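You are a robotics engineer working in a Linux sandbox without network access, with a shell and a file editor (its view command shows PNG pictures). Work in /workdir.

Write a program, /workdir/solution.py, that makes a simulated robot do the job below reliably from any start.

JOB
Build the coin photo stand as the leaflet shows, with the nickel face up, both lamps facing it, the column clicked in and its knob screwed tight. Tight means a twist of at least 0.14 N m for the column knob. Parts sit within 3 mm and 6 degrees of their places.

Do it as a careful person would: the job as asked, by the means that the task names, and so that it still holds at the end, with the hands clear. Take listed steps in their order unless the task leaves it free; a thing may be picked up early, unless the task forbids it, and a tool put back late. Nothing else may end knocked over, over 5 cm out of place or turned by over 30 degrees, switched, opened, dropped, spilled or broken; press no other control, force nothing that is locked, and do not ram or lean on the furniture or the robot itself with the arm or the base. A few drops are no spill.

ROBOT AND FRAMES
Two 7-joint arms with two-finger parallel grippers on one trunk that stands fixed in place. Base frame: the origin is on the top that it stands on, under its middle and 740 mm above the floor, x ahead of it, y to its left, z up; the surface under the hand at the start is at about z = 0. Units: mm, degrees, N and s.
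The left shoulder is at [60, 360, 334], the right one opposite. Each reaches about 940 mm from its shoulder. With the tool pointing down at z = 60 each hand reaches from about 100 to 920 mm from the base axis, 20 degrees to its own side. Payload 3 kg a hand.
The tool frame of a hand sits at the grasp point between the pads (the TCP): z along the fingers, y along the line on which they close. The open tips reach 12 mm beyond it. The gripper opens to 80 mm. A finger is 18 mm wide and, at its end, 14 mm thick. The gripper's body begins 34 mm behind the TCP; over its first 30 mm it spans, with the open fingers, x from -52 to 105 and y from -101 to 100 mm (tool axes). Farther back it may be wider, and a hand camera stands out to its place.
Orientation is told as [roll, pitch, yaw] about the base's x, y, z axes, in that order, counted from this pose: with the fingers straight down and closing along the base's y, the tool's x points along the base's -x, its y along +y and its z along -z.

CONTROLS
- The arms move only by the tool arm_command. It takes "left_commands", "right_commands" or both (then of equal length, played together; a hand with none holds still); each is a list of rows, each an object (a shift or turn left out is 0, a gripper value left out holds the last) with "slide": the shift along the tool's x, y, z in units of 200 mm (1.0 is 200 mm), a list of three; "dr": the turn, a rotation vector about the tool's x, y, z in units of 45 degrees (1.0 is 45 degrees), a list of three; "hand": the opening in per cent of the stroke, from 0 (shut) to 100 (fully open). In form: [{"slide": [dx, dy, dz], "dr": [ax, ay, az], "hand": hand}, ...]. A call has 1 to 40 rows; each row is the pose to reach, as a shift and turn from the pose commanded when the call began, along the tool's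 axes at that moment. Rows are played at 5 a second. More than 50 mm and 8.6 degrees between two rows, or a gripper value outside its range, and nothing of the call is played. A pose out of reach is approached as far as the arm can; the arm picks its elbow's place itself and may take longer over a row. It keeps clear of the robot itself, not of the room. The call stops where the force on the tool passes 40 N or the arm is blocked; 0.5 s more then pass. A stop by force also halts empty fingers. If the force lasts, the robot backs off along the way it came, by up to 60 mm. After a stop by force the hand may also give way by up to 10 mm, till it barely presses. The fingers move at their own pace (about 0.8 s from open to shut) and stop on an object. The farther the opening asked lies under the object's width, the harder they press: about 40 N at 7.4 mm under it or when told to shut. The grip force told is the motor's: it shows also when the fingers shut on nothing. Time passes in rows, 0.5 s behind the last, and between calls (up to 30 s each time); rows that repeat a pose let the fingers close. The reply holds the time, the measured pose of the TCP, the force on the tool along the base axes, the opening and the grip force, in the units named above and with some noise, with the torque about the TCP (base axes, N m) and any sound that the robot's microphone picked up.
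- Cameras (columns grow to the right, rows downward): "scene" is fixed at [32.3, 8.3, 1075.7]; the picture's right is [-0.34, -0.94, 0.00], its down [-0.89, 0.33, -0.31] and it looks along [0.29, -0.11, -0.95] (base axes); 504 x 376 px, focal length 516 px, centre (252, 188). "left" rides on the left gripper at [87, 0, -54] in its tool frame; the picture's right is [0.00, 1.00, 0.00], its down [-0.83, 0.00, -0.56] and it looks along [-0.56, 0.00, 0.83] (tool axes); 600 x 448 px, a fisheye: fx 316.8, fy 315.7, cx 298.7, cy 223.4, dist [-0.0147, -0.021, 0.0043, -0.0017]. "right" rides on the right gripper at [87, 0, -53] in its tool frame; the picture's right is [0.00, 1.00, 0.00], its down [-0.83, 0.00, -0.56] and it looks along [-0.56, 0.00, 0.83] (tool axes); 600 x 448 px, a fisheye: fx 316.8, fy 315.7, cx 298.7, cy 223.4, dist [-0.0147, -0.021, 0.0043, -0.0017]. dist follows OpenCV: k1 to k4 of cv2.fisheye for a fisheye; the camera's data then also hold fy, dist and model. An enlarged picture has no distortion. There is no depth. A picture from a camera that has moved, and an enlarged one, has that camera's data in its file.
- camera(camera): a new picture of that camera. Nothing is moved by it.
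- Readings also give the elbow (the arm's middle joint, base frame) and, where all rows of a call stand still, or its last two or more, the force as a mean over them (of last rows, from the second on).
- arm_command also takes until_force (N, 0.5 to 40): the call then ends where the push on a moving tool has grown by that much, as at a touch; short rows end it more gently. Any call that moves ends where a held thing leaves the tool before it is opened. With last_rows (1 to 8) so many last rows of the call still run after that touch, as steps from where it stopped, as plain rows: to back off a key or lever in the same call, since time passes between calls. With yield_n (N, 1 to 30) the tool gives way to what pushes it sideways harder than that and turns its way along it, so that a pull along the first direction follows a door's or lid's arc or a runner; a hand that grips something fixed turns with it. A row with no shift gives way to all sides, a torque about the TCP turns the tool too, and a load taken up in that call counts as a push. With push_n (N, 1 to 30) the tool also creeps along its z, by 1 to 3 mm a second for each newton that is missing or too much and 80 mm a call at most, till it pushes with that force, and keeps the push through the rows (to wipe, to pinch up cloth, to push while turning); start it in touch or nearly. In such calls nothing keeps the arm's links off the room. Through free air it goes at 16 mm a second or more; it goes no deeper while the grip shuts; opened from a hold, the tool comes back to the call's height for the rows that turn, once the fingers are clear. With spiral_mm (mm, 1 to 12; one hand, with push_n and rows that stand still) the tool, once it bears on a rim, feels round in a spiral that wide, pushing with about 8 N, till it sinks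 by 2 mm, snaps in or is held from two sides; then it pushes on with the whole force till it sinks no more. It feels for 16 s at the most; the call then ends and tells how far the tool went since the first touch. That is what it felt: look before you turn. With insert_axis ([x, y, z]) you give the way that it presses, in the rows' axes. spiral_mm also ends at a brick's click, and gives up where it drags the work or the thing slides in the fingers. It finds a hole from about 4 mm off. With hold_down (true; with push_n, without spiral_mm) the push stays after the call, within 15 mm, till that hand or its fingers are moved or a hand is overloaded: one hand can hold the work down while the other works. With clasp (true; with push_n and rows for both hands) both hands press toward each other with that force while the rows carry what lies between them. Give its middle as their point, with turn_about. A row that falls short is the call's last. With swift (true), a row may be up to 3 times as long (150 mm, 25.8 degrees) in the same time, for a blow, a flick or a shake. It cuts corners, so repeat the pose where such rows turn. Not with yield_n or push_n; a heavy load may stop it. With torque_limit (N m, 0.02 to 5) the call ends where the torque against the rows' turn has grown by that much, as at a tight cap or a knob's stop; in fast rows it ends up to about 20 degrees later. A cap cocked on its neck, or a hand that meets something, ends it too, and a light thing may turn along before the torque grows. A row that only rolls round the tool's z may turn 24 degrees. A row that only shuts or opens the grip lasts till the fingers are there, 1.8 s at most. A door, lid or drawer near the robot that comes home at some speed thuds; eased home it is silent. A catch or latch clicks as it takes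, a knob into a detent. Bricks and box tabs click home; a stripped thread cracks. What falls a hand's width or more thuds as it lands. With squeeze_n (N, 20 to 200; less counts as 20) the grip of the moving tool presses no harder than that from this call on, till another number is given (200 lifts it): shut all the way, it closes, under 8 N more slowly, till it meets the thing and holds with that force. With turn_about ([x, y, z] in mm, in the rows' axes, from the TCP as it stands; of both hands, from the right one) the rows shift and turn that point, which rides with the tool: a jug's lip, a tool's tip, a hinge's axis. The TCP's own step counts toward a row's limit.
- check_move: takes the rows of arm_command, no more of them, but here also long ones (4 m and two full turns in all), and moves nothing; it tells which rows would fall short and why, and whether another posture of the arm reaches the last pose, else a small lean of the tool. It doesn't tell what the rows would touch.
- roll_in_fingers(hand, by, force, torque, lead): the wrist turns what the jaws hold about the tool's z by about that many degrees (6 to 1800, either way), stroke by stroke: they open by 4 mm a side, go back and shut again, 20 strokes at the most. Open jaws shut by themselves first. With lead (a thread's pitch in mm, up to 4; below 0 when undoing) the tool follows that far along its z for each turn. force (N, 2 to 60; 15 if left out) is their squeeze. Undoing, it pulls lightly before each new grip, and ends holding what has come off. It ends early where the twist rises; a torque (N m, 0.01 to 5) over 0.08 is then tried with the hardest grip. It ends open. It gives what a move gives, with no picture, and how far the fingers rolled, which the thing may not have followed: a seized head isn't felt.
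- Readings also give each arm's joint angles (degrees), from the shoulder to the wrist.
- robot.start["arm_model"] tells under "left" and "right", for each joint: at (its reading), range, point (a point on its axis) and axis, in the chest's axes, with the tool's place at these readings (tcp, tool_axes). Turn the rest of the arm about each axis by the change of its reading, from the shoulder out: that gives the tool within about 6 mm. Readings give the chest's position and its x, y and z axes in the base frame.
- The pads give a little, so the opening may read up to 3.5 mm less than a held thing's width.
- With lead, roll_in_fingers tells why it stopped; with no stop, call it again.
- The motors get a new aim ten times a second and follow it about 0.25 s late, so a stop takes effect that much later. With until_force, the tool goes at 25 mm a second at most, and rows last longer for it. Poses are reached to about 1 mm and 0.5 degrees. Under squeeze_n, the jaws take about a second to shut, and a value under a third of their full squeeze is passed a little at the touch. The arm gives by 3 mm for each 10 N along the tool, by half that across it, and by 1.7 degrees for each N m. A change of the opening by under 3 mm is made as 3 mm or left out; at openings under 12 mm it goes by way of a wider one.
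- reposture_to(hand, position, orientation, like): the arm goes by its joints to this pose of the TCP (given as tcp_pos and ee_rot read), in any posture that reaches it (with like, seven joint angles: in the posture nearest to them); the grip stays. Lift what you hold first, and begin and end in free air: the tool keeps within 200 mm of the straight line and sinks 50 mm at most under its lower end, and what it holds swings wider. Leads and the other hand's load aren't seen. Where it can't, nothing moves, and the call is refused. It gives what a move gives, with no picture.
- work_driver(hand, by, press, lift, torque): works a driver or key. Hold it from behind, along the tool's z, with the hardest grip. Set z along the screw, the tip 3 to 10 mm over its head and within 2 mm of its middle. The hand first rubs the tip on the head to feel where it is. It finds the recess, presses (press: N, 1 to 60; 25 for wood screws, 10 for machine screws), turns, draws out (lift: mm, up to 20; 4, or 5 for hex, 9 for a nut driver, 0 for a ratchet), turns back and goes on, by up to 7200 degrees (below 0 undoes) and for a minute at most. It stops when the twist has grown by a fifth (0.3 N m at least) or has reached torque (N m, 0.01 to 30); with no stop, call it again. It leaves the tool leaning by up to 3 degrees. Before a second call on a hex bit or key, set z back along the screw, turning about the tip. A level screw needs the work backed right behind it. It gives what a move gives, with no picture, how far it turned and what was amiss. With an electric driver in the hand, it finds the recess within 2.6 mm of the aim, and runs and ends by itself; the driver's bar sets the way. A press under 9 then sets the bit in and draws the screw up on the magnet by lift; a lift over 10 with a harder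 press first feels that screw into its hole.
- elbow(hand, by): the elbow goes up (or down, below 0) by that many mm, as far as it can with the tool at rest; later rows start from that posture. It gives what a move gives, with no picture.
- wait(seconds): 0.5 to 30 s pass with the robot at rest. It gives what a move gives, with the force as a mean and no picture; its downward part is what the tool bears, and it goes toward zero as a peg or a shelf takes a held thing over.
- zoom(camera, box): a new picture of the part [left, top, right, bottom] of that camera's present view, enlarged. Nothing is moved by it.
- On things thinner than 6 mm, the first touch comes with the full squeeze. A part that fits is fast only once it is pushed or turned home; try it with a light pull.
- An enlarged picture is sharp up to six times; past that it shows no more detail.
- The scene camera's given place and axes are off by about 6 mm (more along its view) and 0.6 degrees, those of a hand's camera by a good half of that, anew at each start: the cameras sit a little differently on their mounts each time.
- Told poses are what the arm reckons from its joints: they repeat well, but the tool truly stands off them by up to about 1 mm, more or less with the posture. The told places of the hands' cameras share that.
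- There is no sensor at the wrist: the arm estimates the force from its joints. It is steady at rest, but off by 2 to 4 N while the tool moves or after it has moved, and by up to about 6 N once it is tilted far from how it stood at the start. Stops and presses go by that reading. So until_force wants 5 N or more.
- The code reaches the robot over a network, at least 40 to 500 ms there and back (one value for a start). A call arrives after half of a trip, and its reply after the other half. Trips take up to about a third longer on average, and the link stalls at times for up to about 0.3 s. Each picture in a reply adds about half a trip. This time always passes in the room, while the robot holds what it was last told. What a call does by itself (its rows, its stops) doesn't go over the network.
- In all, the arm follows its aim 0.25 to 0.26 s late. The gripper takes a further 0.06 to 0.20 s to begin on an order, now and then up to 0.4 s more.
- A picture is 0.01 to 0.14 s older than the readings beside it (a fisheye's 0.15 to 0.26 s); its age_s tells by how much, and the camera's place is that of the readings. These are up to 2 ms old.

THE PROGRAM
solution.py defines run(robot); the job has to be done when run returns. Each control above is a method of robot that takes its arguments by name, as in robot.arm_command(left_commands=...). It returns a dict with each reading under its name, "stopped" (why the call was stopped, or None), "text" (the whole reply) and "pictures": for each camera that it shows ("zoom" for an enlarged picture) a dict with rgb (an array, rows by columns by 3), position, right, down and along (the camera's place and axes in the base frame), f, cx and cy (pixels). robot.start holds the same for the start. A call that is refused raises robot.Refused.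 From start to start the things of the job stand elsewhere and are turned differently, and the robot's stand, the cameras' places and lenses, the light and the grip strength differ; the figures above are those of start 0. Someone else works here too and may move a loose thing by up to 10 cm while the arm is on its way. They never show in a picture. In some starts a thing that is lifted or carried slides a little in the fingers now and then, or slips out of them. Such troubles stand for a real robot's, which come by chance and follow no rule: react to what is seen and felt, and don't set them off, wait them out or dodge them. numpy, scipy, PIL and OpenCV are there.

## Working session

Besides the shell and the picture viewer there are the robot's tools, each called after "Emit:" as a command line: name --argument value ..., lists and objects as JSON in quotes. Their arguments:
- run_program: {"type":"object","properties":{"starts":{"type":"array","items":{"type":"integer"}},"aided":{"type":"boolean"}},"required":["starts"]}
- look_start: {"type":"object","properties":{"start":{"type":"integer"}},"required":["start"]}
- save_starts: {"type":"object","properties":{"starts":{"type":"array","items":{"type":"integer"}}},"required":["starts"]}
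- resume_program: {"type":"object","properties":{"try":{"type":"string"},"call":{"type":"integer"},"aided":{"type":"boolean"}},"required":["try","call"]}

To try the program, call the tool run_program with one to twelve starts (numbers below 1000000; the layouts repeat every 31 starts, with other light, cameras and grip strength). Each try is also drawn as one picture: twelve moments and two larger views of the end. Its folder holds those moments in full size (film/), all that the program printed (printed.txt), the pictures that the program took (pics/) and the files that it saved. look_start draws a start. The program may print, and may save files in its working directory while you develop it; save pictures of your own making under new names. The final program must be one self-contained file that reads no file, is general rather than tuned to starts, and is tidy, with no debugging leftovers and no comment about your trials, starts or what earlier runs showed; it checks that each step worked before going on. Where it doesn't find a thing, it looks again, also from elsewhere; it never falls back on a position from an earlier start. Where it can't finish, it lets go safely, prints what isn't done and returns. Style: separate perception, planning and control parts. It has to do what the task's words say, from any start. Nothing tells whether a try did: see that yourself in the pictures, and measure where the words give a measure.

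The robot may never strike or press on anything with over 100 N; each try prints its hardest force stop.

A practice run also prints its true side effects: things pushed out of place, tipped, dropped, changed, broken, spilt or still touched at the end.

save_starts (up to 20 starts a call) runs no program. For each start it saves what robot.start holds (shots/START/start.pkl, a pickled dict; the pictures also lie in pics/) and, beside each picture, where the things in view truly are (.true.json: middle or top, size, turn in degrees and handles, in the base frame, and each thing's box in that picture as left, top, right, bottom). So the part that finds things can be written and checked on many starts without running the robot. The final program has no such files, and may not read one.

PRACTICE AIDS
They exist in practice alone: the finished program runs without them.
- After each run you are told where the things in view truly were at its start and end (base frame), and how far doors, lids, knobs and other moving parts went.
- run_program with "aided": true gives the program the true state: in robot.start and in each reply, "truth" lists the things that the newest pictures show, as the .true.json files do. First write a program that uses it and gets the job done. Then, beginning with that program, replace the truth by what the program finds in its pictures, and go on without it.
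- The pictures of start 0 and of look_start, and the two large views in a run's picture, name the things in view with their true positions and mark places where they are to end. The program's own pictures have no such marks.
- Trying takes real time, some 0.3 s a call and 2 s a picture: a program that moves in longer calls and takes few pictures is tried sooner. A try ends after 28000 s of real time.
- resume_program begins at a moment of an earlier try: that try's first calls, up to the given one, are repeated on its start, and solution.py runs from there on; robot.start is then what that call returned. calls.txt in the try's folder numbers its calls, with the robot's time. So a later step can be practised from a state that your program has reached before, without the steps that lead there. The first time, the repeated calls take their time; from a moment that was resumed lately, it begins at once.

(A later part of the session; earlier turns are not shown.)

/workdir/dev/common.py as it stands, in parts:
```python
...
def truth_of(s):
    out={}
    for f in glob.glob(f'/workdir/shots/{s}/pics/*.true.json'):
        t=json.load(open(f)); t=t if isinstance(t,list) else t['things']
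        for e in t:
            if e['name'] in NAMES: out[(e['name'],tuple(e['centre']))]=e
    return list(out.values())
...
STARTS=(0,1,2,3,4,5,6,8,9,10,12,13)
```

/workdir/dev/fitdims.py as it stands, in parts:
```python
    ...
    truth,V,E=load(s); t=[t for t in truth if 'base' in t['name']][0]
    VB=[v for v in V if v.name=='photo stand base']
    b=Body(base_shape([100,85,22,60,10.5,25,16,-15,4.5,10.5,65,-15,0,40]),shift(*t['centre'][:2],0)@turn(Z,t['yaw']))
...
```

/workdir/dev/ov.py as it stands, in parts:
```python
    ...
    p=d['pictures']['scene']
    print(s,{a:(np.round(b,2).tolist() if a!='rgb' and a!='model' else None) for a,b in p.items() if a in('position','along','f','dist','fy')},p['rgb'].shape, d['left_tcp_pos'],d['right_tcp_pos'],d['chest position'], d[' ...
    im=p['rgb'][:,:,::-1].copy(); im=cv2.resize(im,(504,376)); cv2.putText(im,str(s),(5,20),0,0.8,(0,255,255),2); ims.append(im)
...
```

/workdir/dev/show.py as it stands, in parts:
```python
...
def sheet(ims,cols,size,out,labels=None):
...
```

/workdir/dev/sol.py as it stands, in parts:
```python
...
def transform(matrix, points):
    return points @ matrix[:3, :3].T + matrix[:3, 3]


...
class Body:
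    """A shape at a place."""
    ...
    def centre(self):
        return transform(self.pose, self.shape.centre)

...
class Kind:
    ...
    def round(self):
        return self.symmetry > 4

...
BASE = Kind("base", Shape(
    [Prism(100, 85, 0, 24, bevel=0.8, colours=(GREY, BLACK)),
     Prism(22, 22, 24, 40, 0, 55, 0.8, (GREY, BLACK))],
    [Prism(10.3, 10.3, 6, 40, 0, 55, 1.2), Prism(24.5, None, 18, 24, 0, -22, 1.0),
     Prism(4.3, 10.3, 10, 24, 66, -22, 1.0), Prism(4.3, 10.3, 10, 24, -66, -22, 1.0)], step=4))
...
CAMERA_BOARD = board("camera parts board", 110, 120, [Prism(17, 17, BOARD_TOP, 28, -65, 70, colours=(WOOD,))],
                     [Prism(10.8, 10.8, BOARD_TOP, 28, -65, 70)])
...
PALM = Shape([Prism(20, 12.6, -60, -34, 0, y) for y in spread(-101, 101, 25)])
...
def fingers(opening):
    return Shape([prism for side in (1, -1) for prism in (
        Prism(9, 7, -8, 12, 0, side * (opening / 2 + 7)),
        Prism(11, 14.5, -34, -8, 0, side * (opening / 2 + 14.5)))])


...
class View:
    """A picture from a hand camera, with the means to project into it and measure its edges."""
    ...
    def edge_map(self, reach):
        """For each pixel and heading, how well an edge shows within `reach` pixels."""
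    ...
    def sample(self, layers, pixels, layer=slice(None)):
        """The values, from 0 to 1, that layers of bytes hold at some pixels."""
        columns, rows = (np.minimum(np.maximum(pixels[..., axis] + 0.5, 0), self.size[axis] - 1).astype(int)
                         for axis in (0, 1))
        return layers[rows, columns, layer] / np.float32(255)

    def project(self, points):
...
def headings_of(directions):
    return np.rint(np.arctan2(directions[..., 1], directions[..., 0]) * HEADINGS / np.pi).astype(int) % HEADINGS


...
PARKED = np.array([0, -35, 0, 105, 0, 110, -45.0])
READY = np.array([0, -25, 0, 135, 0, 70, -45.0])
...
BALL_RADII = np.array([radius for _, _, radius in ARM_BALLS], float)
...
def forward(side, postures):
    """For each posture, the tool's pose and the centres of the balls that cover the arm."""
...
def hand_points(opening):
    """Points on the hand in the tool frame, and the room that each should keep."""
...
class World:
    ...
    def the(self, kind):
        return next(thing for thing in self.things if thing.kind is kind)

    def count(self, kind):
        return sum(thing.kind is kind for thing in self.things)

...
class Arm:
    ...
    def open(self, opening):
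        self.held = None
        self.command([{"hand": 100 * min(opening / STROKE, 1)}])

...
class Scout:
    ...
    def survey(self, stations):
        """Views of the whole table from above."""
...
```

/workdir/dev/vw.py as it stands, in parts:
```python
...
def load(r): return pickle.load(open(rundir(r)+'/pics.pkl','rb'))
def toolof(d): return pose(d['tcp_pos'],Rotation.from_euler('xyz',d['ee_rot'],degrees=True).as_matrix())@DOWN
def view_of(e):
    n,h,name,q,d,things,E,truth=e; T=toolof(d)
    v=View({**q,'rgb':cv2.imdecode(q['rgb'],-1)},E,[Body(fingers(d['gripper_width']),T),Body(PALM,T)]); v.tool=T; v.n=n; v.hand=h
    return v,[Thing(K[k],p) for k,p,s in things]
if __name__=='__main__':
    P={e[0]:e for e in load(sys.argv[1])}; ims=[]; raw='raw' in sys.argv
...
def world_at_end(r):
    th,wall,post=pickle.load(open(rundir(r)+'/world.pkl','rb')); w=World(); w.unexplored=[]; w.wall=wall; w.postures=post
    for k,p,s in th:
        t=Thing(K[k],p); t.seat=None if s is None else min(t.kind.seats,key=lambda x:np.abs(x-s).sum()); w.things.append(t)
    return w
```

View /workdir/dev/m.png

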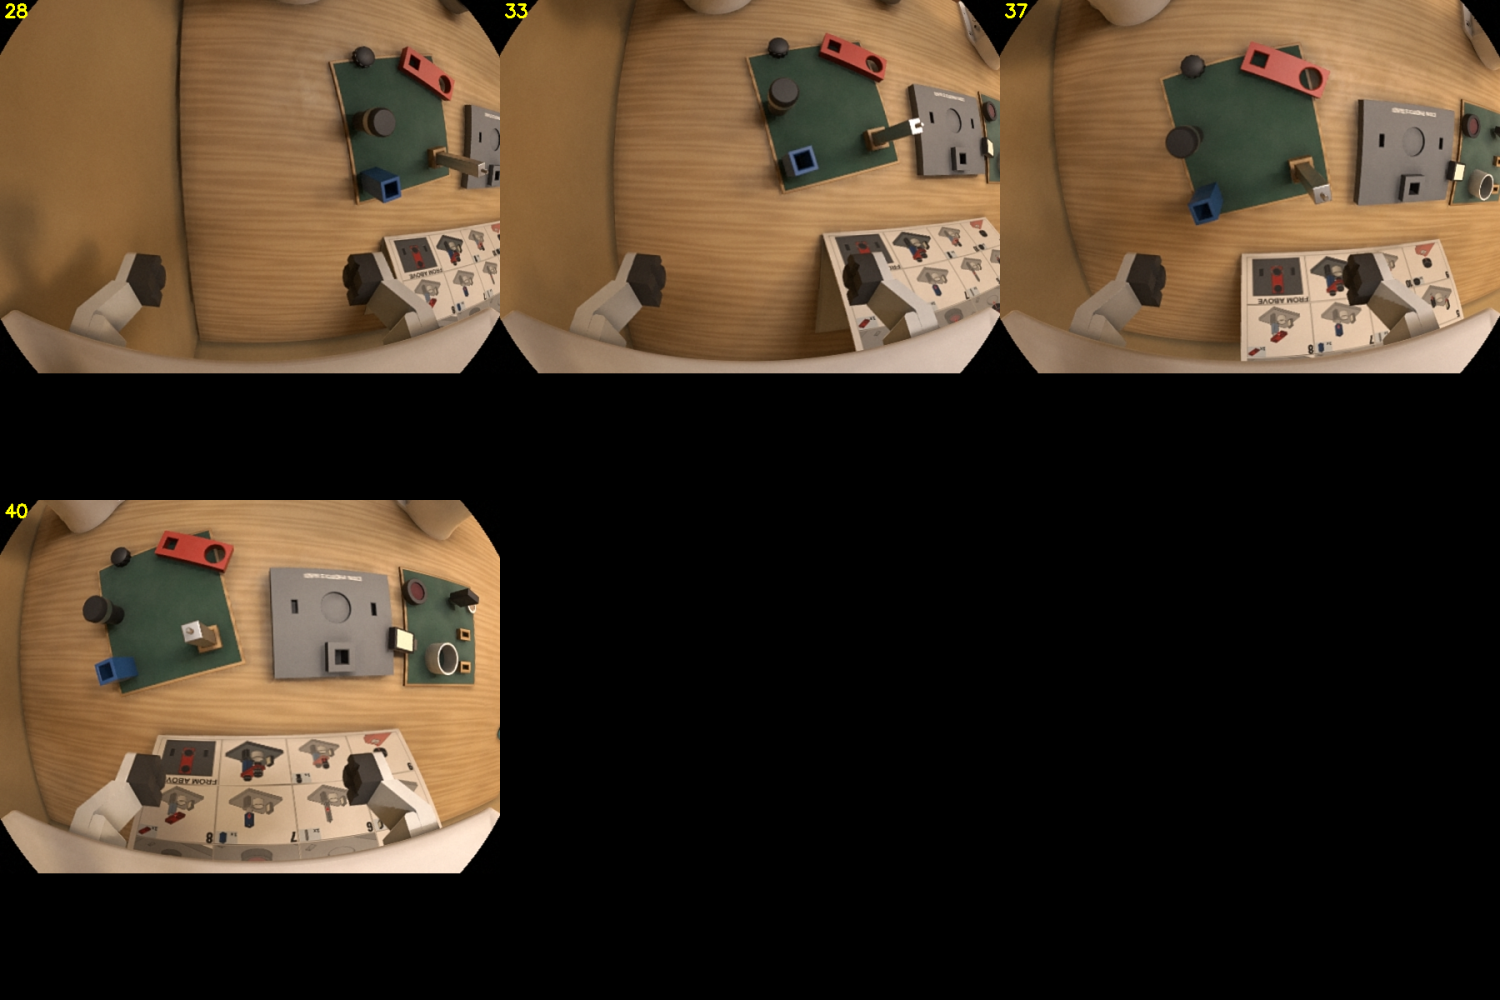

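```bash
cd /workdir/dev && export OMP_NUM_THREADS=1 && cat > t36.py <<'E'
from vw import *
def scores(views):
    line = np.stack(np.meshgrid(np.arange(180.0, 740, 8), np.arange(-380, -900, -3), [0]), -1)[:, :, 0]
    shown = count = 0
    for view in views:
        pixels = view.project(line)
        seen = view.sample(view.clear, pixels, 0)
        shown += (seen * view.sample(view.edge_map(4), pixels, headings_of(view.project(line + X) - pixels))).sum(1)
        count += seen.sum(1)
    return line[:,0,1], shown / (count + 10)
for d in sorted(glob.glob('/workdir/runs/*/pics.pkl')):
    r=d.split('/')[-2]
    try:
        P=load(r); w=world_at_end(r)
    except Exception as e: print(r,'x',e); continue
    V=[view_of(e)[0] for e in P[:8]]; del P
    y,s=scores(V); i=s.argmax(); s2=np.where(abs(y-y[i])>30,s,0); j=s2.argmax()
    b=[t for t in w.things if t.kind is CAMERA_BOARD]
    print(r,'wall',y[i],round(s[i],2),'second',y[j],round(s2[j],2),'used',w.wall,'board',b and b[0].centre.round(), 'base',w.count(BASE) and w.the(BASE).centre.round())
for s in STARTS:
    V,E=survey(s); y,sc=scores(V); i=sc.argmax(); s2=np.where(abs(y-y[i])>30,sc,0); j=s2.argmax()
    print(s,'wall',y[i],round(sc[i],2),'second',y[j],round(s2[j],2))
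E
python3 t36.py; ls ../shots
```

```text
0
1
10
11
12
13
14
15
2
3
4
5
6
7
8
9Traceback (most recent call last):
  File "/workdir/dev/t36.py", line 17, in <module>
    y,s=scores(V); i=s.argmax(); s2=np.where(abs(y-y[i])>30,s,0); j=s2.argmax()
                     ^^^^^^^^
AttributeError: 'float' object has no attribute 'argmax'
```

```bash
cd /workdir/dev && export OMP_NUM_THREADS=1 && sed -i 's/    y,s=scores(V); i=s.argmax()/    if not V: continue\n    y,s=scores(V); i=s.argmax()/' t36.py && python3 t36.py
```

```text
011_start8 wall -581.0 0.81 second -548.0 0.36 used -585.0 board [] base 0
013_start8 wall -581.0 0.83 second -548.0 0.35 used -585.0 board [ 335. -221.   13.] base [321.  68.  20.]
017_start5 wall -590.0 0.83 second -557.0 0.33 used -582.0 board [ 337. -221.   12.] base [378.  44.  20.]
017_start9 wall -593.0 0.81 second -560.0 0.31 used -585.0 board [ 336. -221.   12.] base [357.  47.  20.]
021_start4 wall -800.0 0.77 second -530.0 0.46 used -792.0 board [ 333. -423.   13.] base [ 365. -139.   20.]
025_start11 wall -692.0 0.79 second -425.0 0.36 used -681.0 board [ 331. -316.   13.] base [323. -68.  21.]
025_start6 wall -779.0 0.76 second -536.0 0.38 used -789.0 board [ 339. -439.   13.] base [ 303. -153.   20.]
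025_start8 wall -581.0 0.83 second -548.0 0.36 used -585.0 board [ 335. -221.   12.] base [320.  67.  20.]
039_start17 wall -545.0 0.82 second -512.0 0.3 used -585.0 board [ 318. -173.   13.] base [343. 102.  20.]
039_start20 wall -683.0 0.79 second -398.0 0.49 used -678.0 board [ 330. -293.   14.] base [351. -49.  20.]
040_start16 wall -704.0 0.75 second -446.0 0.55 used -687.0 board [ 326. -335.   13.] base [308. -51.  20.]
040_start18 wall -641.0 0.79 second -380.0 0.42 used -636.0 board [ 335. -269.   12.] base [342. -37.  20.]
040_start19 wall -695.0 0.78 second -428.0 0.48 used -684.0 board [ 336. -321.   13.] base [314. -64.  20.]
040_start20 wall -683.0 0.79 second -398.0 0.49 used -681.0 board [ 332. -299.   13.] base [352. -52.  21.]
040_start51 wall -698.0 0.79 second -407.0 0.51 used -684.0 board [ 331. -297.   13.] base [351. -51.  21.]
041_start16 wall -449.0 0.65 second -707.0 0.59 used -687.0 board [ 326. -335.   13.] base [308. -50.  20.]
042_start16 wall -704.0 0.75 second -449.0 0.54 used -684.0 board [ 326. -335.   13.] base [308. -51.  21.]
042_start47 wall -695.0 0.77 second -446.0 0.53 used -687.0 board [ 325. -335.   13.] base [307. -50.  20.]
042_start48 wall -536.0 0.83 second -503.0 0.31 used -585.0 board [ 319. -174.   13.] base [342. 101.  21.]
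042_start49 wall -638.0 0.8 second -380.0 0.41 used -636.0 board [ 335. -270.   12.] base [342. -37.  20.]
042_start50 wall -698.0 0.78 second -428.0 0.46 used -687.0 board [ 336. -321.   13.] base [314. -65.  20.]
042_start82 wall -698.0 0.79 second -407.0 0.5 used -687.0 board [ 332. -299.   12.] base [352. -51.  20.]
0 wall -698.0 0.8 second -437.0 0.41
1 wall -590.0 0.84 second -557.0 0.37
2 wall -599.0 0.84 second -566.0 0.39
3 wall -797.0 0.79 second -530.0 0.43
4 wall -797.0 0.76 second -530.0 0.46
5 wall -593.0 0.85 second -560.0 0.37
6 wall -779.0 0.77 second -539.0 0.38
8 wall -584.0 0.84 second -551.0 0.36
9 wall -593.0 0.84 second -560.0 0.3
10 wall -794.0 0.78 second -380.0 0.38
12 wall -695.0 0.81 second -410.0 0.5
13 wall -590.0 0.86 second -557.0 0.36
```

```bash
cd /workdir && cat src/c_view.py | sed -n 1,120p; cat dev/tail.py; head -12 runs/042_start48/log.txt | cut -c1-200
```

```text
# ======================================================================================
# Perception: pictures and edges
# ======================================================================================

# For each colour, against the table's wood: mean and spread of log(R/G), log(B/G), log brightness.
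PALETTE = np.array([
    [(0.00, 0.01, -0.10), (0.06, 0.09, 0.40)], [(-0.42, 0.20, -0.70), (0.06, 0.06, 0.35)],
    [(-0.14, 0.20, -1.10), (0.09, 0.13, 0.38)], [(-0.20, 0.36, -0.05), (0.04, 0.05, 0.22)],
    [(-0.17, 0.25, 0.35), (0.06, 0.07, 0.25)], [(0.58, 0.18, -0.35), (0.20, 0.12, 0.45)],
    [(0.24, 0.35, -0.80), (0.12, 0.07, 0.30)], [(-0.45, 0.62, -0.50), (0.16, 0.15, 0.45)]], np.float32)
HEADINGS = 8


def as_bytes(shares):
    return np.rint(255 * shares).astype(np.uint8)


def shades(rgb):
    """For each pixel log(R/G), log(B/G) and log brightness."""
    red, green, blue = np.moveaxis(np.log(rgb + 8), -1, 0)
    return np.stack([red - green, blue - green, (red + green + blue) / 3], -1)


class View:
    """A picture from a hand camera, with the means to project into it and measure its edges."""

    def __init__(self, picture, mount_error, hand_bodies=()):
        self.rgb, self.mount_error = picture["rgb"], mount_error
        axes = np.array([picture["right"], picture["down"], picture["along"]]).T
        self.told = pose(picture["position"], Rotation.from_matrix(axes).as_matrix())
        self.focal = np.array([picture["f"], picture.get("fy", picture["f"])])
        self.middle = np.array([picture["cx"], picture["cy"]]) - 0.5
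        self.distortion = picture.get("dist")
        self.size = np.array(self.rgb.shape[1::-1])
        self.pyramid = [cv2.GaussianBlur(np.log(self.rgb.astype(np.float32) + 14), (0, 0), 0.6)]
        for _ in range(4):
            self.pyramid.append(cv2.pyrDown(self.pyramid[-1]))
        self.edge_maps = {}
        rows, columns = np.indices(self.rgb.shape[:2])
        self.clear = as_bytes(~self.covered(hand_bodies))
        self.clear[:3] = self.clear[-3:] = self.clear[:, :3] = self.clear[:, -3:] = 0
        if self.distortion is not None:
            self.clear[np.hypot(columns - self.middle[0], rows - self.middle[1]) > 0.97 * self.focal[0]] = 0

    @property
    def pose(self):
        return self.told @ self.mount_error

    def covered(self, bodies):
        """The pixels that show any of these bodies."""
        mask = np.zeros((*self.rgb.shape[:2], 1), np.uint8)
        for body in bodies:
            for solid in body.shape.solids:
                pixels = self.project(transform(body.pose, solid.rims()))
                cv2.fillConvexPoly(mask, cv2.convexHull(np.clip(pixels, -9e3, 9e3).astype(np.int32)), 1)
        return mask > 0

    @cached_property
    def wood(self):
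        """The shade of the table's wood."""
        blurred = cv2.GaussianBlur(self.rgb.astype(np.float32), (0, 0), 0.7)
        features = shades(blurred)
        wooden = (abs(features[..., 0] - 0.3) < 0.19) & (abs(features[..., 1] + 0.55) < 0.25) & (blurred[..., 1] > 46.6)
        return np.median(features[wooden], 0) if wooden.any() else np.zeros(3, np.float32)

    @cached_property
    def colours(self):
        """For each pixel, how likely each colour is."""
        features = shades(cv2.GaussianBlur(self.rgb.astype(np.float32), (0, 0), 0.7)) - self.wood
        misses = np.dstack([length((features - mean) / deviation) for mean, deviation in PALETTE])
        odds = (1 + misses ** 2 / 8) ** -6 / np.sqrt(PALETTE[:, 1].prod(1))
        return as_bytes(odds / odds.sum(2, keepdims=True))

    def edge_map(self, reach):
        """For each pixel and heading, how well an edge shows within `reach` pixels."""
        if reach not in self.edge_maps:
            image = cv2.GaussianBlur(self.pyramid[0], (0, 0), 0.3 + reach / 5)
            dx, dy = (cv2.Sobel(image, -1, *order, scale=(1 + reach / 4) / 8) for order in ((1, 0), (0, 1)))
            angles = np.arange(HEADINGS, dtype=np.float32) * np.pi / HEADINGS
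            slopes = np.stack([((np.cos(a) * dy - np.sin(a) * dx) ** 2).sum(2) for a in angles], 2)
            strongest = slopes.max(2, keepdims=True)
            shown = (slopes / (strongest + 1e-9)) ** 3 * strongest / (strongest + 0.07 ** 2)
            shown = cv2.dilate(shown, cv2.getStructuringElement(cv2.MORPH_ELLIPSE, (reach | 1,) * 2))
            self.edge_maps[reach] = as_bytes(cv2.GaussianBlur(shown, (0, 0), reach / 3))
        return self.edge_maps[reach]

    def sample(self, layers, pixels, layer=slice(None)):
        """The values, from 0 to 1, that layers of bytes hold at some pixels."""
        columns, rows = (np.minimum(np.maximum(pixels[..., axis] + 0.5, 0), self.size[axis] - 1).astype(int)
                         for axis in (0, 1))
        return layers[rows, columns, layer] / np.float32(255)

    def project(self, points):
        camera = self.pose
        local = (points - camera[:3, 3]) @ camera[:3, :3]
        radius = np.hypot(local[..., 0], local[..., 1]) + 1e-9
        angle = np.arctan2(radius, local[..., 2])
        if self.distortion is None:
            stretch = np.tan(np.minimum(angle, 1.5))
        else:
            square, (k1, k2, k3, k4) = np.minimum(angle, 1.2) ** 2, self.distortion
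            stretch = angle * (1 + square * (k1 + square * (k2 + square * (k3 + square * k4))))
        return self.middle + self.focal * local[..., :2] * (stretch / radius)[..., None]

    def visible(self, points, blockers=()):
        """Which points are in the picture and hidden neither by the hand nor by the blockers."""
        seen, eye = self.sample(self.clear, self.project(points), 0) > 0, self.pose[:3, 3]
        ways = unit(points - eye)
        for body in blockers:
            to_body = body.centre - eye
            near = seen & ((ways @ to_body) ** 2 > to_body @ to_body - body.shape.radius ** 2)
            if near.any():
                seen[near] = ~body.hides(points[near], eye)
        return seen

    def edge_points(self, body, blockers=()):
        """A body's visible edge points and their directions, in the body's own frame."""
        points, tangents = body.edges(self.pose[:3, 3])


# ---------------- development hooks ----------------
import time as _time, pickle as _pickle, traceback as _tb, os as _os, re as _re
np.set_printoptions(suppress=True, precision=2, linewidth=220)
_log = open("log.txt", "w")
def note(*words):
    print("   #", *[round(float(w), 2) if isinstance(w, (float, np.floating)) else w for w in words], file=_log, flush=True)
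class _Spy:
    def __init__(s, robot): s.r = robot; s.start = robot.start; s.Refused = robot.Refused; s.n = 0; s.pics = []; s.last = robot.start
    def __getattr__(s, name):
        def call(**k):
            s.n += 1
            try: r = getattr(s.r, name)(**k)
            except s.r.Refused as e:
                print(s.n, name, "REFUSED", e, {a: np.round(b).tolist() for a, b in k.items() if a in ("position", "orientation", "like", "box")}, file=_log, flush=True); raise
            if name in ("camera", "zoom"):
                p = list(r["pictures"].values())[0]; h = k["camera"]
                q = {**p, "rgb": cv2.imencode(".png", p["rgb"])[1]}
                s.pics.append((s.n, h, name, q, {x: s.last[h + "_" + x] for x in ("tcp_pos", "ee_rot", "gripper_width")},
                               [(t.kind.name, t.pose.copy(), t.seat is not None) for t in _B[0].world.things], _B[0].arms[h].mount_error.copy(), r.get("truth")))
                if name == "camera": print(s.n, "camera", file=_log)
                return r
            if name == "check_move":
                print(s.n, "   # check", r["text"][:300], file=_log); return r
            s.last = r
            h = k.get("hand") or ("left" if "left_commands" in k else "right" if "right_commands" in k else None)
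            if h:
                o = {a: (len(b) if a.endswith("commands") else np.round(b, 2).tolist()) for a, b in k.items() if a not in ("hand", "position", "orientation", "like", "insert_axis")}
                o = " ".join("%s=%s" % (a[-8:], b) for a, b in o.items())
                extra = " ".join(l for l in r["text"].split("\n") if not _re.match(r"(left.joints|right.joints|left_|right_|time|chest|head pan|It is shown|truth|stopped in row.*changed by as much)", l))[:600]
                dq = "dq%.0f" % np.abs(np.array(k["like"]) - r[h + "_joint angles"]).max() if "like" in k else ""
                print(s.n, "t%.0f" % r["time"], name[:4], h[0], o, np.array(r[h + "_tcp_pos"]), np.round(r[h + "_ee_rot"]), *(["q", str(np.round(r[h + "_joint angles"]).astype(int).tolist()).replace(" ", "")] if "like" in k or "steer" in [f.name for f in _tb.extract_stack()] else []), "w", r[h + "_gripper_width"], "g", r[h + "_grip_force"], "F", np.array(r[h + "_force"]), "M", np.array(r[h + "_torque"]), dq, "STOP" if r["stopped"] else "", extra, file=_log, flush=True)
            return r
        return call
_B = []
_init = Scout.__init__
def _spy_init(self, robot): _B.append(self); _init(self, robot)
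Scout.__init__ = _spy_init
_run = run
def run(robot):
    spy = _Spy(robot); t = _time.time()
    try: _run(spy)
    except Exception: _tb.print_exc(file=_log); print("CRASH", _tb.format_exc()[-120:])
    note("real time", _time.time() - t, "cpu", _time.process_time())
    _pickle.dump(spy.pics, open("pics.pkl", "wb"))
    _pickle.dump(([(t.kind.name, t.pose, t.seat) for t in _B[0].world.things], _B[0].world.wall, _B[0].world.postures), open("world.pkl", "wb"))
1 t1 arm_ l commands=2 [569.5 335.9 330. ] [0. 0. 0.] w 80.0 g 0.1 F [-1.8 -0.5 -0.5] M [ 0.04 -0.25 -0.17]   
2 t2 arm_ r commands=3 [ 562.1 -146.6  330.4] [ 0. -0. -0.] w 80.0 g 0.1 F [-1.1  0.4  1.2] M [-0.06 -0.08  0.03]   
3 t5 repo r  [ 362.2 -351.1  324.3] [16. 19. 43.] q [4,-27,-2,144,-1,87,-37] w 80.0 g 0.0 F [-0.3  0.2  1.4] M [ 0.04  0.   -0.02] dq0  
4 t6 repo r  [ 441.2 -367.8  591.4] [-10. -16.   9.] q [-9,-39,7,121,-2,80,-10] w 80.0 g 0.0 F [0.2 0.7 1. ] M [0.01 0.12 0.01] dq1  
5 t8 repo r  [ 366.9 -360.1  641.9] [-0. -0. 45.] q [1,-35,0,105,0,110,-44] w 80.0 g 0.1 F [-0.5  1.1 -0.1] M [-0.03 -0.05  0.08] dq1  
6 t9 repo l  [393.1 430.2 317.6] [-0. 20.  0.] q [-7,-23,-3,142,-4,80,-8] w 80.0 g 0.1 F [ 0.5 -1.7  0.8] M [ 0.26 -0.2  -0.06] dq1  
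8 camera
9 t13 repo l  [445.8 369.7 341.6] [-7. 27. -3.] q [32,-13,-34,127,-1,92,0] w 80.0 g 0.1 F [ 0.  -3.   0.6] M [ 0.19 -0.18 -0.23] dq2  
10 t15 repo l  [484.3 300.4 378.1] [-0. 33. -0.] q [71,-2,-64,111,2,103,8] w 80.0 g 0.2 F [ 0.4 -2.8 -0.5] M [ 0.21 -0.03 -0.28] dq4  
11 t16 repo l  [483.9 300.  318.3] [-0. 33. -0.] q [69,2,-64,117,5,95,4] w 80.0 g 0.1 F [ 1.2 -1.7  0.9] M [ 0.2  -0.01 -0.12] dq1  
13 camera
14 t19 repo l  [349.9 170.  378.1] [ 0. 17.  0.] q [43,-29,-12,138,3,85,32] w 80.0 g 0.0 F [ 0.5 -2.6  0.6] M [ 0.35 -0.09 -0.14] dq2  
```

Emit:
save_starts --starts '[16,17,18,19,20,48,79,110]'

```text
shots/16: start.pkl, pics/000_scene.true.json, pics/000_right.true.json, pics/000_left.true.json
shots/17: start.pkl, pics/000_scene.true.json, pics/000_right.true.json, pics/000_left.true.json
shots/18: start.pkl, pics/000_scene.true.json, pics/000_right.true.json, pics/000_left.true.json
shots/19: start.pkl, pics/000_scene.true.json, pics/000_right.true.json, pics/000_left.true.json
shots/20: start.pkl, pics/000_scene.true.json, pics/000_right.true.json, pics/000_left.true.json
shots/48: start.pkl, pics/000_scene.true.json, pics/000_right.true.json, pics/000_left.true.json
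shots/79: start.pkl, pics/000_scene.true.json, pics/000_right.true.json, pics/000_left.true.json
shots/110: start.pkl, pics/000_scene.true.json, pics/000_right.true.json, pics/000_left.true.json
```

```bash
cd /workdir/dev && export OMP_NUM_THREADS=1 && cat > t37.py <<'E'
from vw import *
def scores(views):
    line = np.stack(np.meshgrid(np.arange(180.0, 740, 8), np.arange(-440, -900, -3), [0]), -1)[:, :, 0]
    shown = count = 0
    for view in views:
        pixels = view.project(line)
        seen = view.sample(view.clear, pixels, 0)
        shown += (seen * view.sample(view.edge_map(4), pixels, headings_of(view.project(line + X) - pixels))).sum(1)
        count += seen.sum(1)
    y=line[:,0,1]; s=shown / (count + 10); i=s.argmax(); s2=np.where(abs(y-y[i])>36,s,0); j=s2.argmax()
    return '%d %.2f (%d %.2f)'%(y[i],s[i],y[j],s2[j])
def back(views):
    line = np.stack(np.meshgrid(np.arange(640.0, 1000, 3), np.arange(-500, 600, 8), [0],indexing='ij'), -1)[:, :, 0]
    shown = count = 0
    for view in views:
        pixels = view.project(line)
        seen = view.sample(view.clear, pixels, 0)
        shown += (seen * view.sample(view.edge_map(4), pixels, headings_of(view.project(line + Y) - pixels))).sum(1)
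        count += seen.sum(1)
    y=line[:,0,0]; s=shown / (count + 10); i=s.argmax()
    return '%d %.2f'%(y[i],s[i])
if __name__=='__main__':
  ims=[]
  for s in [*range(21),48,79,110]:
    S=pickle.load(open(f'/workdir/shots/{s}/start.pkl','rb')); P=S['pictures']
    V={h:View(P[h],np.eye(4),[] if h=='scene' else [Body(b,toolof({k:S[h+'_'+k] for k in('tcp_pos','ee_rot')})) for b in (fingers(80),PALM)]) for h in P}
    b=[e['centre'] for e in truth_of(s) if e['name']=='photo stand base']
    print(s,'base',b[:1],'R',S['right_tcp_pos'],'| scene',scores([V['scene']]),'| right',scores([V['right']]),'| all',scores(V.values()),'| back',back([V['scene']]))
    if s in (0,1,3,17,48,79): ims.append(P['scene']['rgb'])
  sheet(ims,3,(504,376),'m.png')
  for q in (PARKED,READY):
    t,b=forward('right',q); print(t[0][:3,3], (b[0][:,1]-BALL_RADII).min(), transform(t[0],hand_points(80)[0])[:,1].min())
E
python3 t37.py
```

```text
0 base [[362.0, -76.0, 20.0]] R [584.1, -374.5, 265.0] | scene -701 0.50 (-440 0.32) | right -698 0.60 (-659 0.11) | all -698 0.61 (-440 0.23) | back 697 0.58
1 base [[301.0, 36.0, 20.0]] R [487.6, -321.5, 251.8] | scene -614 0.51 (-899 0.43) | right -593 0.65 (-554 0.13) | all -596 0.58 (-899 0.40) | back 778 0.73
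2 base [[318.0, 35.0, 20.0]] R [512.9, -222.3, 327.9] | scene -581 0.17 (-452 0.08) | right -602 0.66 (-563 0.25) | all -602 0.44 (-563 0.19) | back 856 0.64
3 base [[290.0, -156.0, 20.0]] R [365.6, -475.4, 288.9] | scene -647 0.54 (-527 0.44) | right -800 0.65 (-527 0.35) | all -797 0.43 (-527 0.42) | back 823 0.48
4 base [[365.0, -139.0, 20.0]] R [494.9, -489.8, 275.5] | scene -542 0.53 (-815 0.45) | right -800 0.64 (-440 0.25) | all -803 0.55 (-533 0.40) | back 772 0.44
5 base [[378.0, 44.0, 20.0]] R [564.1, -147.1, 255.2] | scene -617 0.52 (-578 0.37) | right -587 0.61 (-548 0.14) | all -599 0.58 (-764 0.34) | back 964 0.81
6 base [[304.0, -153.0, 20.0]] R [387.6, -432.1, 264.7] | scene -794 0.56 (-548 0.39) | right -782 0.66 (-542 0.33) | all -788 0.64 (-542 0.37) | back 913 0.55
7 base [[309.0, 40.0, 20.0]] R [568.9, -178.0, 296.6] | scene -587 0.56 (-548 0.48) | right -596 0.63 (-557 0.23) | all -590 0.63 (-551 0.40) | back 757 0.68
8 base [[320.0, 67.0, 20.0]] R [561.2, -190.5, 316.5] | scene -587 0.37 (-548 0.26) | right -584 0.63 (-545 0.16) | all -587 0.50 (-548 0.26) | back 754 0.61
9 base [[356.0, 47.0, 20.0]] R [514.9, -187.1, 251.4] | scene -509 0.28 (-449 0.20) | right -590 0.64 (-551 0.15) | all -590 0.64 (-551 0.15) | back 823 0.55
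10 base [[273.0, -163.0, 20.0]] R [424.1, -519.4, 355.5] | scene -692 0.33 (-734 0.32) | right -794 0.74 (-452 0.23) | all -794 0.74 (-470 0.26) | back 778 0.65
11 base [[324.0, -67.0, 20.0]] R [482.9, -388.3, 311.6] | scene -686 0.43 (-830 0.38) | right -698 0.69 (-659 0.15) | all -695 0.57 (-440 0.26) | back 916 0.75
12 base [[365.0, -56.0, 20.0]] R [533.9, -436.0, 342.6] | scene -707 0.42 (-440 0.38) | right -692 0.69 (-653 0.04) | all -692 0.57 (-440 0.27) | back 772 0.63
13 base [[354.0, 28.0, 20.0]] R [520.7, -287.4, 321.2] | scene -524 0.31 (-662 0.27) | right -593 0.69 (-554 0.16) | all -596 0.36 (-527 0.22) | back 772 0.54
14 base [[373.0, 33.0, 20.0]] R [571.5, -172.4, 319.0] | scene -533 0.38 (-572 0.35) | right -596 0.63 (-557 0.21) | all -593 0.46 (-554 0.33) | back 799 0.61
15 base [[381.0, 64.0, 20.0]] R [588.3, -198.1, 323.9] | scene -575 0.48 (-527 0.18) | right -605 0.61 (-566 0.18) | all -590 0.48 (-551 0.15) | back 847 0.53
16 base [[308.0, -50.0, 20.0]] R [547.8, -356.7, 251.7] | scene -440 0.52 (-596 0.32) | right -707 0.61 (-668 0.17) | all -710 0.59 (-440 0.40) | back 799 0.73
17 base [[343.0, 102.0, 20.0]] R [525.2, -181.0, 252.8] | scene -569 0.57 (-530 0.29) | right -545 0.65 (-506 0.11) | all -551 0.64 (-512 0.18) | back 898 0.72
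18 base [[343.0, -37.0, 20.0]] R [447.6, -345.2, 250.4] | scene -440 0.42 (-479 0.33) | right -647 0.62 (-608 0.15) | all -644 0.44 (-440 0.26) | back 844 0.63
19 base [[315.0, -64.0, 20.0]] R [428.2, -412.6, 326.4] | scene -611 0.47 (-443 0.40) | right -695 0.69 (-440 0.16) | all -695 0.63 (-440 0.31) | back 817 0.49
20 base [[351.0, -52.0, 20.0]] R [490.9, -488.3, 257.7] | scene -509 0.35 (-581 0.24) | right -680 0.74 (-899 0.03) | all -680 0.74 (-509 0.23) | back 886 0.71
48 base [[343.0, 102.0, 20.0]] R [562.4, -146.2, 266.3] | scene -533 0.14 (-482 0.11) | right -542 0.62 (-503 0.17) | all -536 0.44 (-479 0.09) | back 811 0.55
79 base [[343.0, 102.0, 20.0]] R [545.6, -145.1, 298.2] | scene -569 0.53 (-530 0.48) | right -542 0.63 (-503 0.19) | all -542 0.60 (-581 0.39) | back 787 0.77
110 base [[343.0, 102.0, 20.0]] R [547.4, -196.0, 262.4] | scene -476 0.38 (-515 0.33) | right -545 0.64 (-506 0.18) | all -539 0.48 (-500 0.28) | back 805 0.67
[ 366.96 -360.    642.03] -489.0 -452.63098833543773
[ 478.28 -360.    394.45] -489.0 -452.63098833543773
```

View /workdir/dev/m.png

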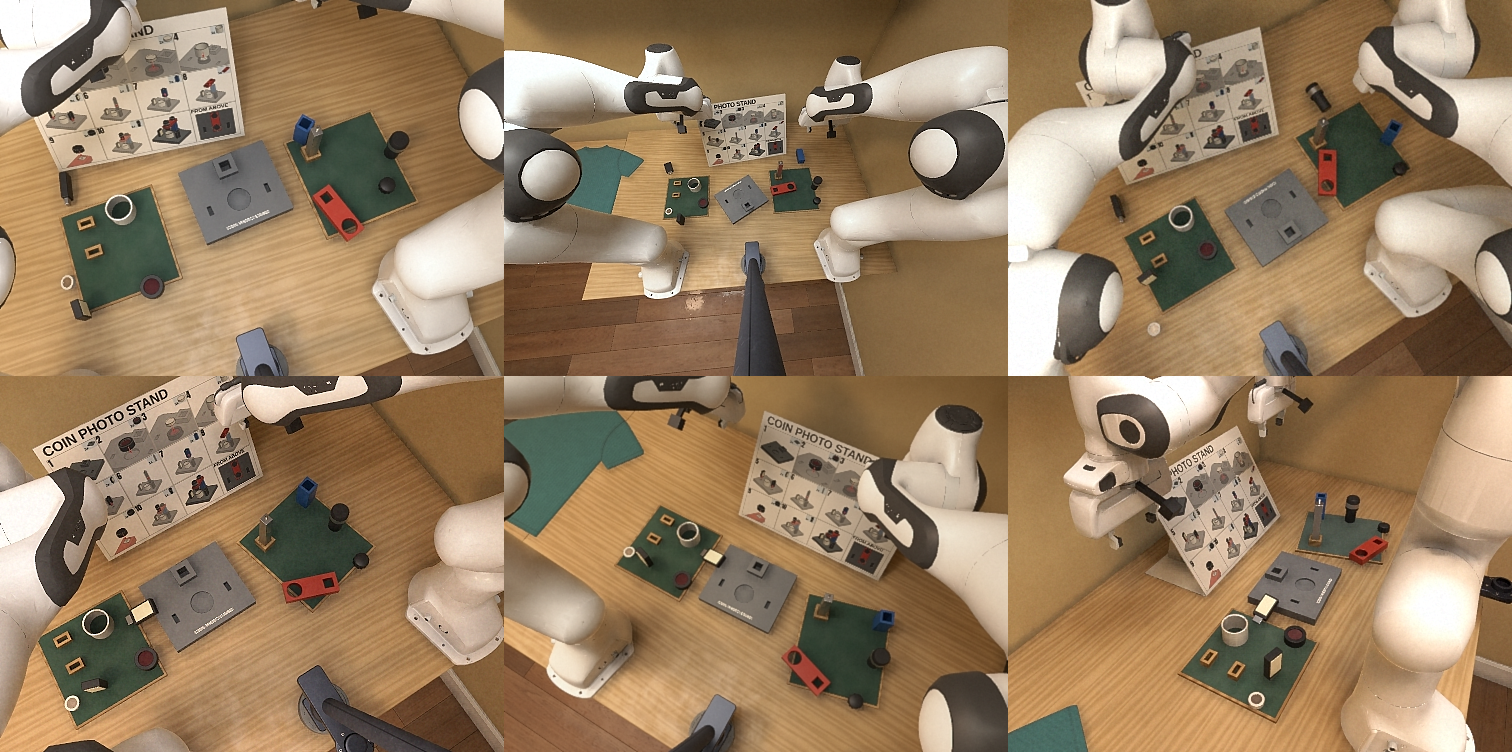

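```bash
cd /workdir/dev && export OMP_NUM_THREADS=1 && cat > t38.py <<'E'
from t37 import *
def sc2(views):
    line = np.stack(np.meshgrid(np.arange(180.0, 740, 8), np.arange(-470, -900, -3), [0]), -1)[:, :, 0]
    shown = count = 0
    for view in views:
        pixels = view.project(line)
        seen = view.sample(view.clear, pixels, 0)
        shown += seen * view.sample(view.edge_map(4), pixels, headings_of(view.project(line + X) - pixels))
        count += seen
    y=line[:,0,1]; s=(shown / np.maximum(count,1)).sum(1)/((count>0).sum(1)+10); i=s.argmax(); s2=np.where(abs(y-y[i])>36,s,0); j=s2.argmax()
    return '%d %.2f (%d %.2f)'%(y[i],s[i],y[j],s2[j])
for d in sorted(glob.glob('/workdir/runs/*/pics.pkl')):
    r=d.split('/')[-2]
    if r[:3] in ('011','041'): continue
    P=load(r)
    if len(P)<30: continue
    E={e[1]:e[6] for e in P[:60]}
    V=[view_of(e)[0] for e in P[:8]]; del P
    for v in V: v.mount_error=E[v.hand]
    R=[v for v in V if v.hand=='right']
    print(r,'all',scores(V),'| right',scores(R),'| r0',scores(R[:1]),'| norm all',sc2(V),'| back',back(V))
E
python3 t38.py; grep -n "mount_error" ../src/*.py
```

```text
013_start8 all -593 0.82 (-554 0.24) | right -590 0.83 (-551 0.14) | r0 -587 0.82 (-626 0.05) | norm all -593 0.74 (-554 0.22) | back 850 0.89
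017_start5 all -590 0.82 (-551 0.22) | right -590 0.82 (-551 0.16) | r0 -587 0.83 (-899 0.09) | norm all -590 0.75 (-551 0.21) | back 865 0.80
017_start9 all -593 0.81 (-554 0.24) | right -593 0.81 (-554 0.20) | r0 -587 0.81 (-764 0.06) | norm all -593 0.74 (-554 0.22) | back 808 0.60
021_start4 all -797 0.77 (-530 0.48) | right -797 0.77 (-530 0.46) | r0 -797 0.68 (-527 0.38) | norm all -797 0.72 (-530 0.42) | back 784 0.56
025_start11 all -692 0.79 (-440 0.27) | right -692 0.79 (-440 0.25) | r0 -686 0.72 (-440 0.17) | norm all -692 0.74 (-653 0.22) | back 784 0.65
025_start6 all -794 0.76 (-545 0.40) | right -794 0.76 (-545 0.42) | r0 -794 0.67 (-542 0.34) | norm all -797 0.71 (-545 0.35) | back 868 0.81
025_start8 all -593 0.82 (-554 0.24) | right -590 0.83 (-551 0.13) | r0 -587 0.82 (-626 0.06) | norm all -593 0.74 (-554 0.22) | back 850 0.89
039_start17 all -539 0.84 (-500 0.22) | right -539 0.84 (-500 0.15) | r0 -539 0.85 (-596 0.10) | norm all -539 0.76 (-500 0.20) | back 799 0.57
039_start20 all -689 0.79 (-650 0.25) | right -689 0.79 (-650 0.25) | r0 -683 0.73 (-587 0.13) | norm all -689 0.73 (-650 0.26) | back 778 0.64
040_start16 all -695 0.75 (-443 0.55) | right -695 0.75 (-443 0.57) | r0 -689 0.68 (-440 0.43) | norm all -695 0.69 (-656 0.23) | back 781 0.68
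040_start18 all -644 0.79 (-605 0.25) | right -644 0.79 (-605 0.24) | r0 -641 0.75 (-602 0.12) | norm all -644 0.73 (-605 0.24) | back 781 0.61
040_start19 all -695 0.78 (-440 0.37) | right -695 0.78 (-440 0.35) | r0 -689 0.70 (-440 0.30) | norm all -695 0.72 (-656 0.27) | back 778 0.65
040_start20 all -695 0.79 (-656 0.26) | right -695 0.79 (-656 0.26) | r0 -689 0.72 (-593 0.13) | norm all -695 0.73 (-656 0.27) | back 778 0.64
040_start51 all -695 0.79 (-656 0.30) | right -695 0.79 (-656 0.30) | r0 -686 0.71 (-899 0.10) | norm all -695 0.73 (-656 0.30) | back 835 0.64
042_start16 all -695 0.76 (-443 0.54) | right -695 0.76 (-443 0.56) | r0 -689 0.69 (-440 0.44) | norm all -695 0.70 (-656 0.22) | back 784 0.67
042_start47 all -692 0.77 (-443 0.57) | right -692 0.77 (-443 0.58) | r0 -689 0.71 (-440 0.44) | norm all -692 0.72 (-653 0.24) | back 781 0.67
042_start48 all -545 0.82 (-506 0.25) | right -542 0.83 (-503 0.14) | r0 -539 0.85 (-590 0.16) | norm all -545 0.74 (-506 0.23) | back 802 0.59
042_start49 all -647 0.80 (-608 0.30) | right -647 0.80 (-608 0.30) | r0 -647 0.75 (-608 0.19) | norm all -647 0.74 (-608 0.29) | back 781 0.63
042_start50 all -695 0.79 (-440 0.34) | right -695 0.79 (-440 0.31) | r0 -689 0.72 (-440 0.27) | norm all -695 0.73 (-656 0.24) | back 784 0.57
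042_start82 all -695 0.79 (-656 0.29) | right -695 0.79 (-656 0.29) | r0 -686 0.70 (-599 0.11) | norm all -695 0.73 (-656 0.29) | back 883 0.73
../src/c_view.py:29:    def __init__(self, picture, mount_error, hand_bodies=()):
../src/c_view.py:30:        self.rgb, self.mount_error = picture["rgb"], mount_error
../src/c_view.py:49:        return self.told @ self.mount_error
../src/c_view.py:197:    errors = list({id(view.mount_error): view.mount_error for view in views}.values())
../src/c_view.py:210:            rows = np.hstack([rows, *(own * (error is view.mount_error) for error in errors)])
../src/h_control.py:37:        self.mount_error = np.eye(4)
../src/h_control.py:203:        wide = View(self.robot.camera(camera=self.side)["pictures"][self.side], self.mount_error, hand)
../src/h_control.py:211:                views.append(View(reply["pictures"]["zoom"], self.mount_error, hand))
```

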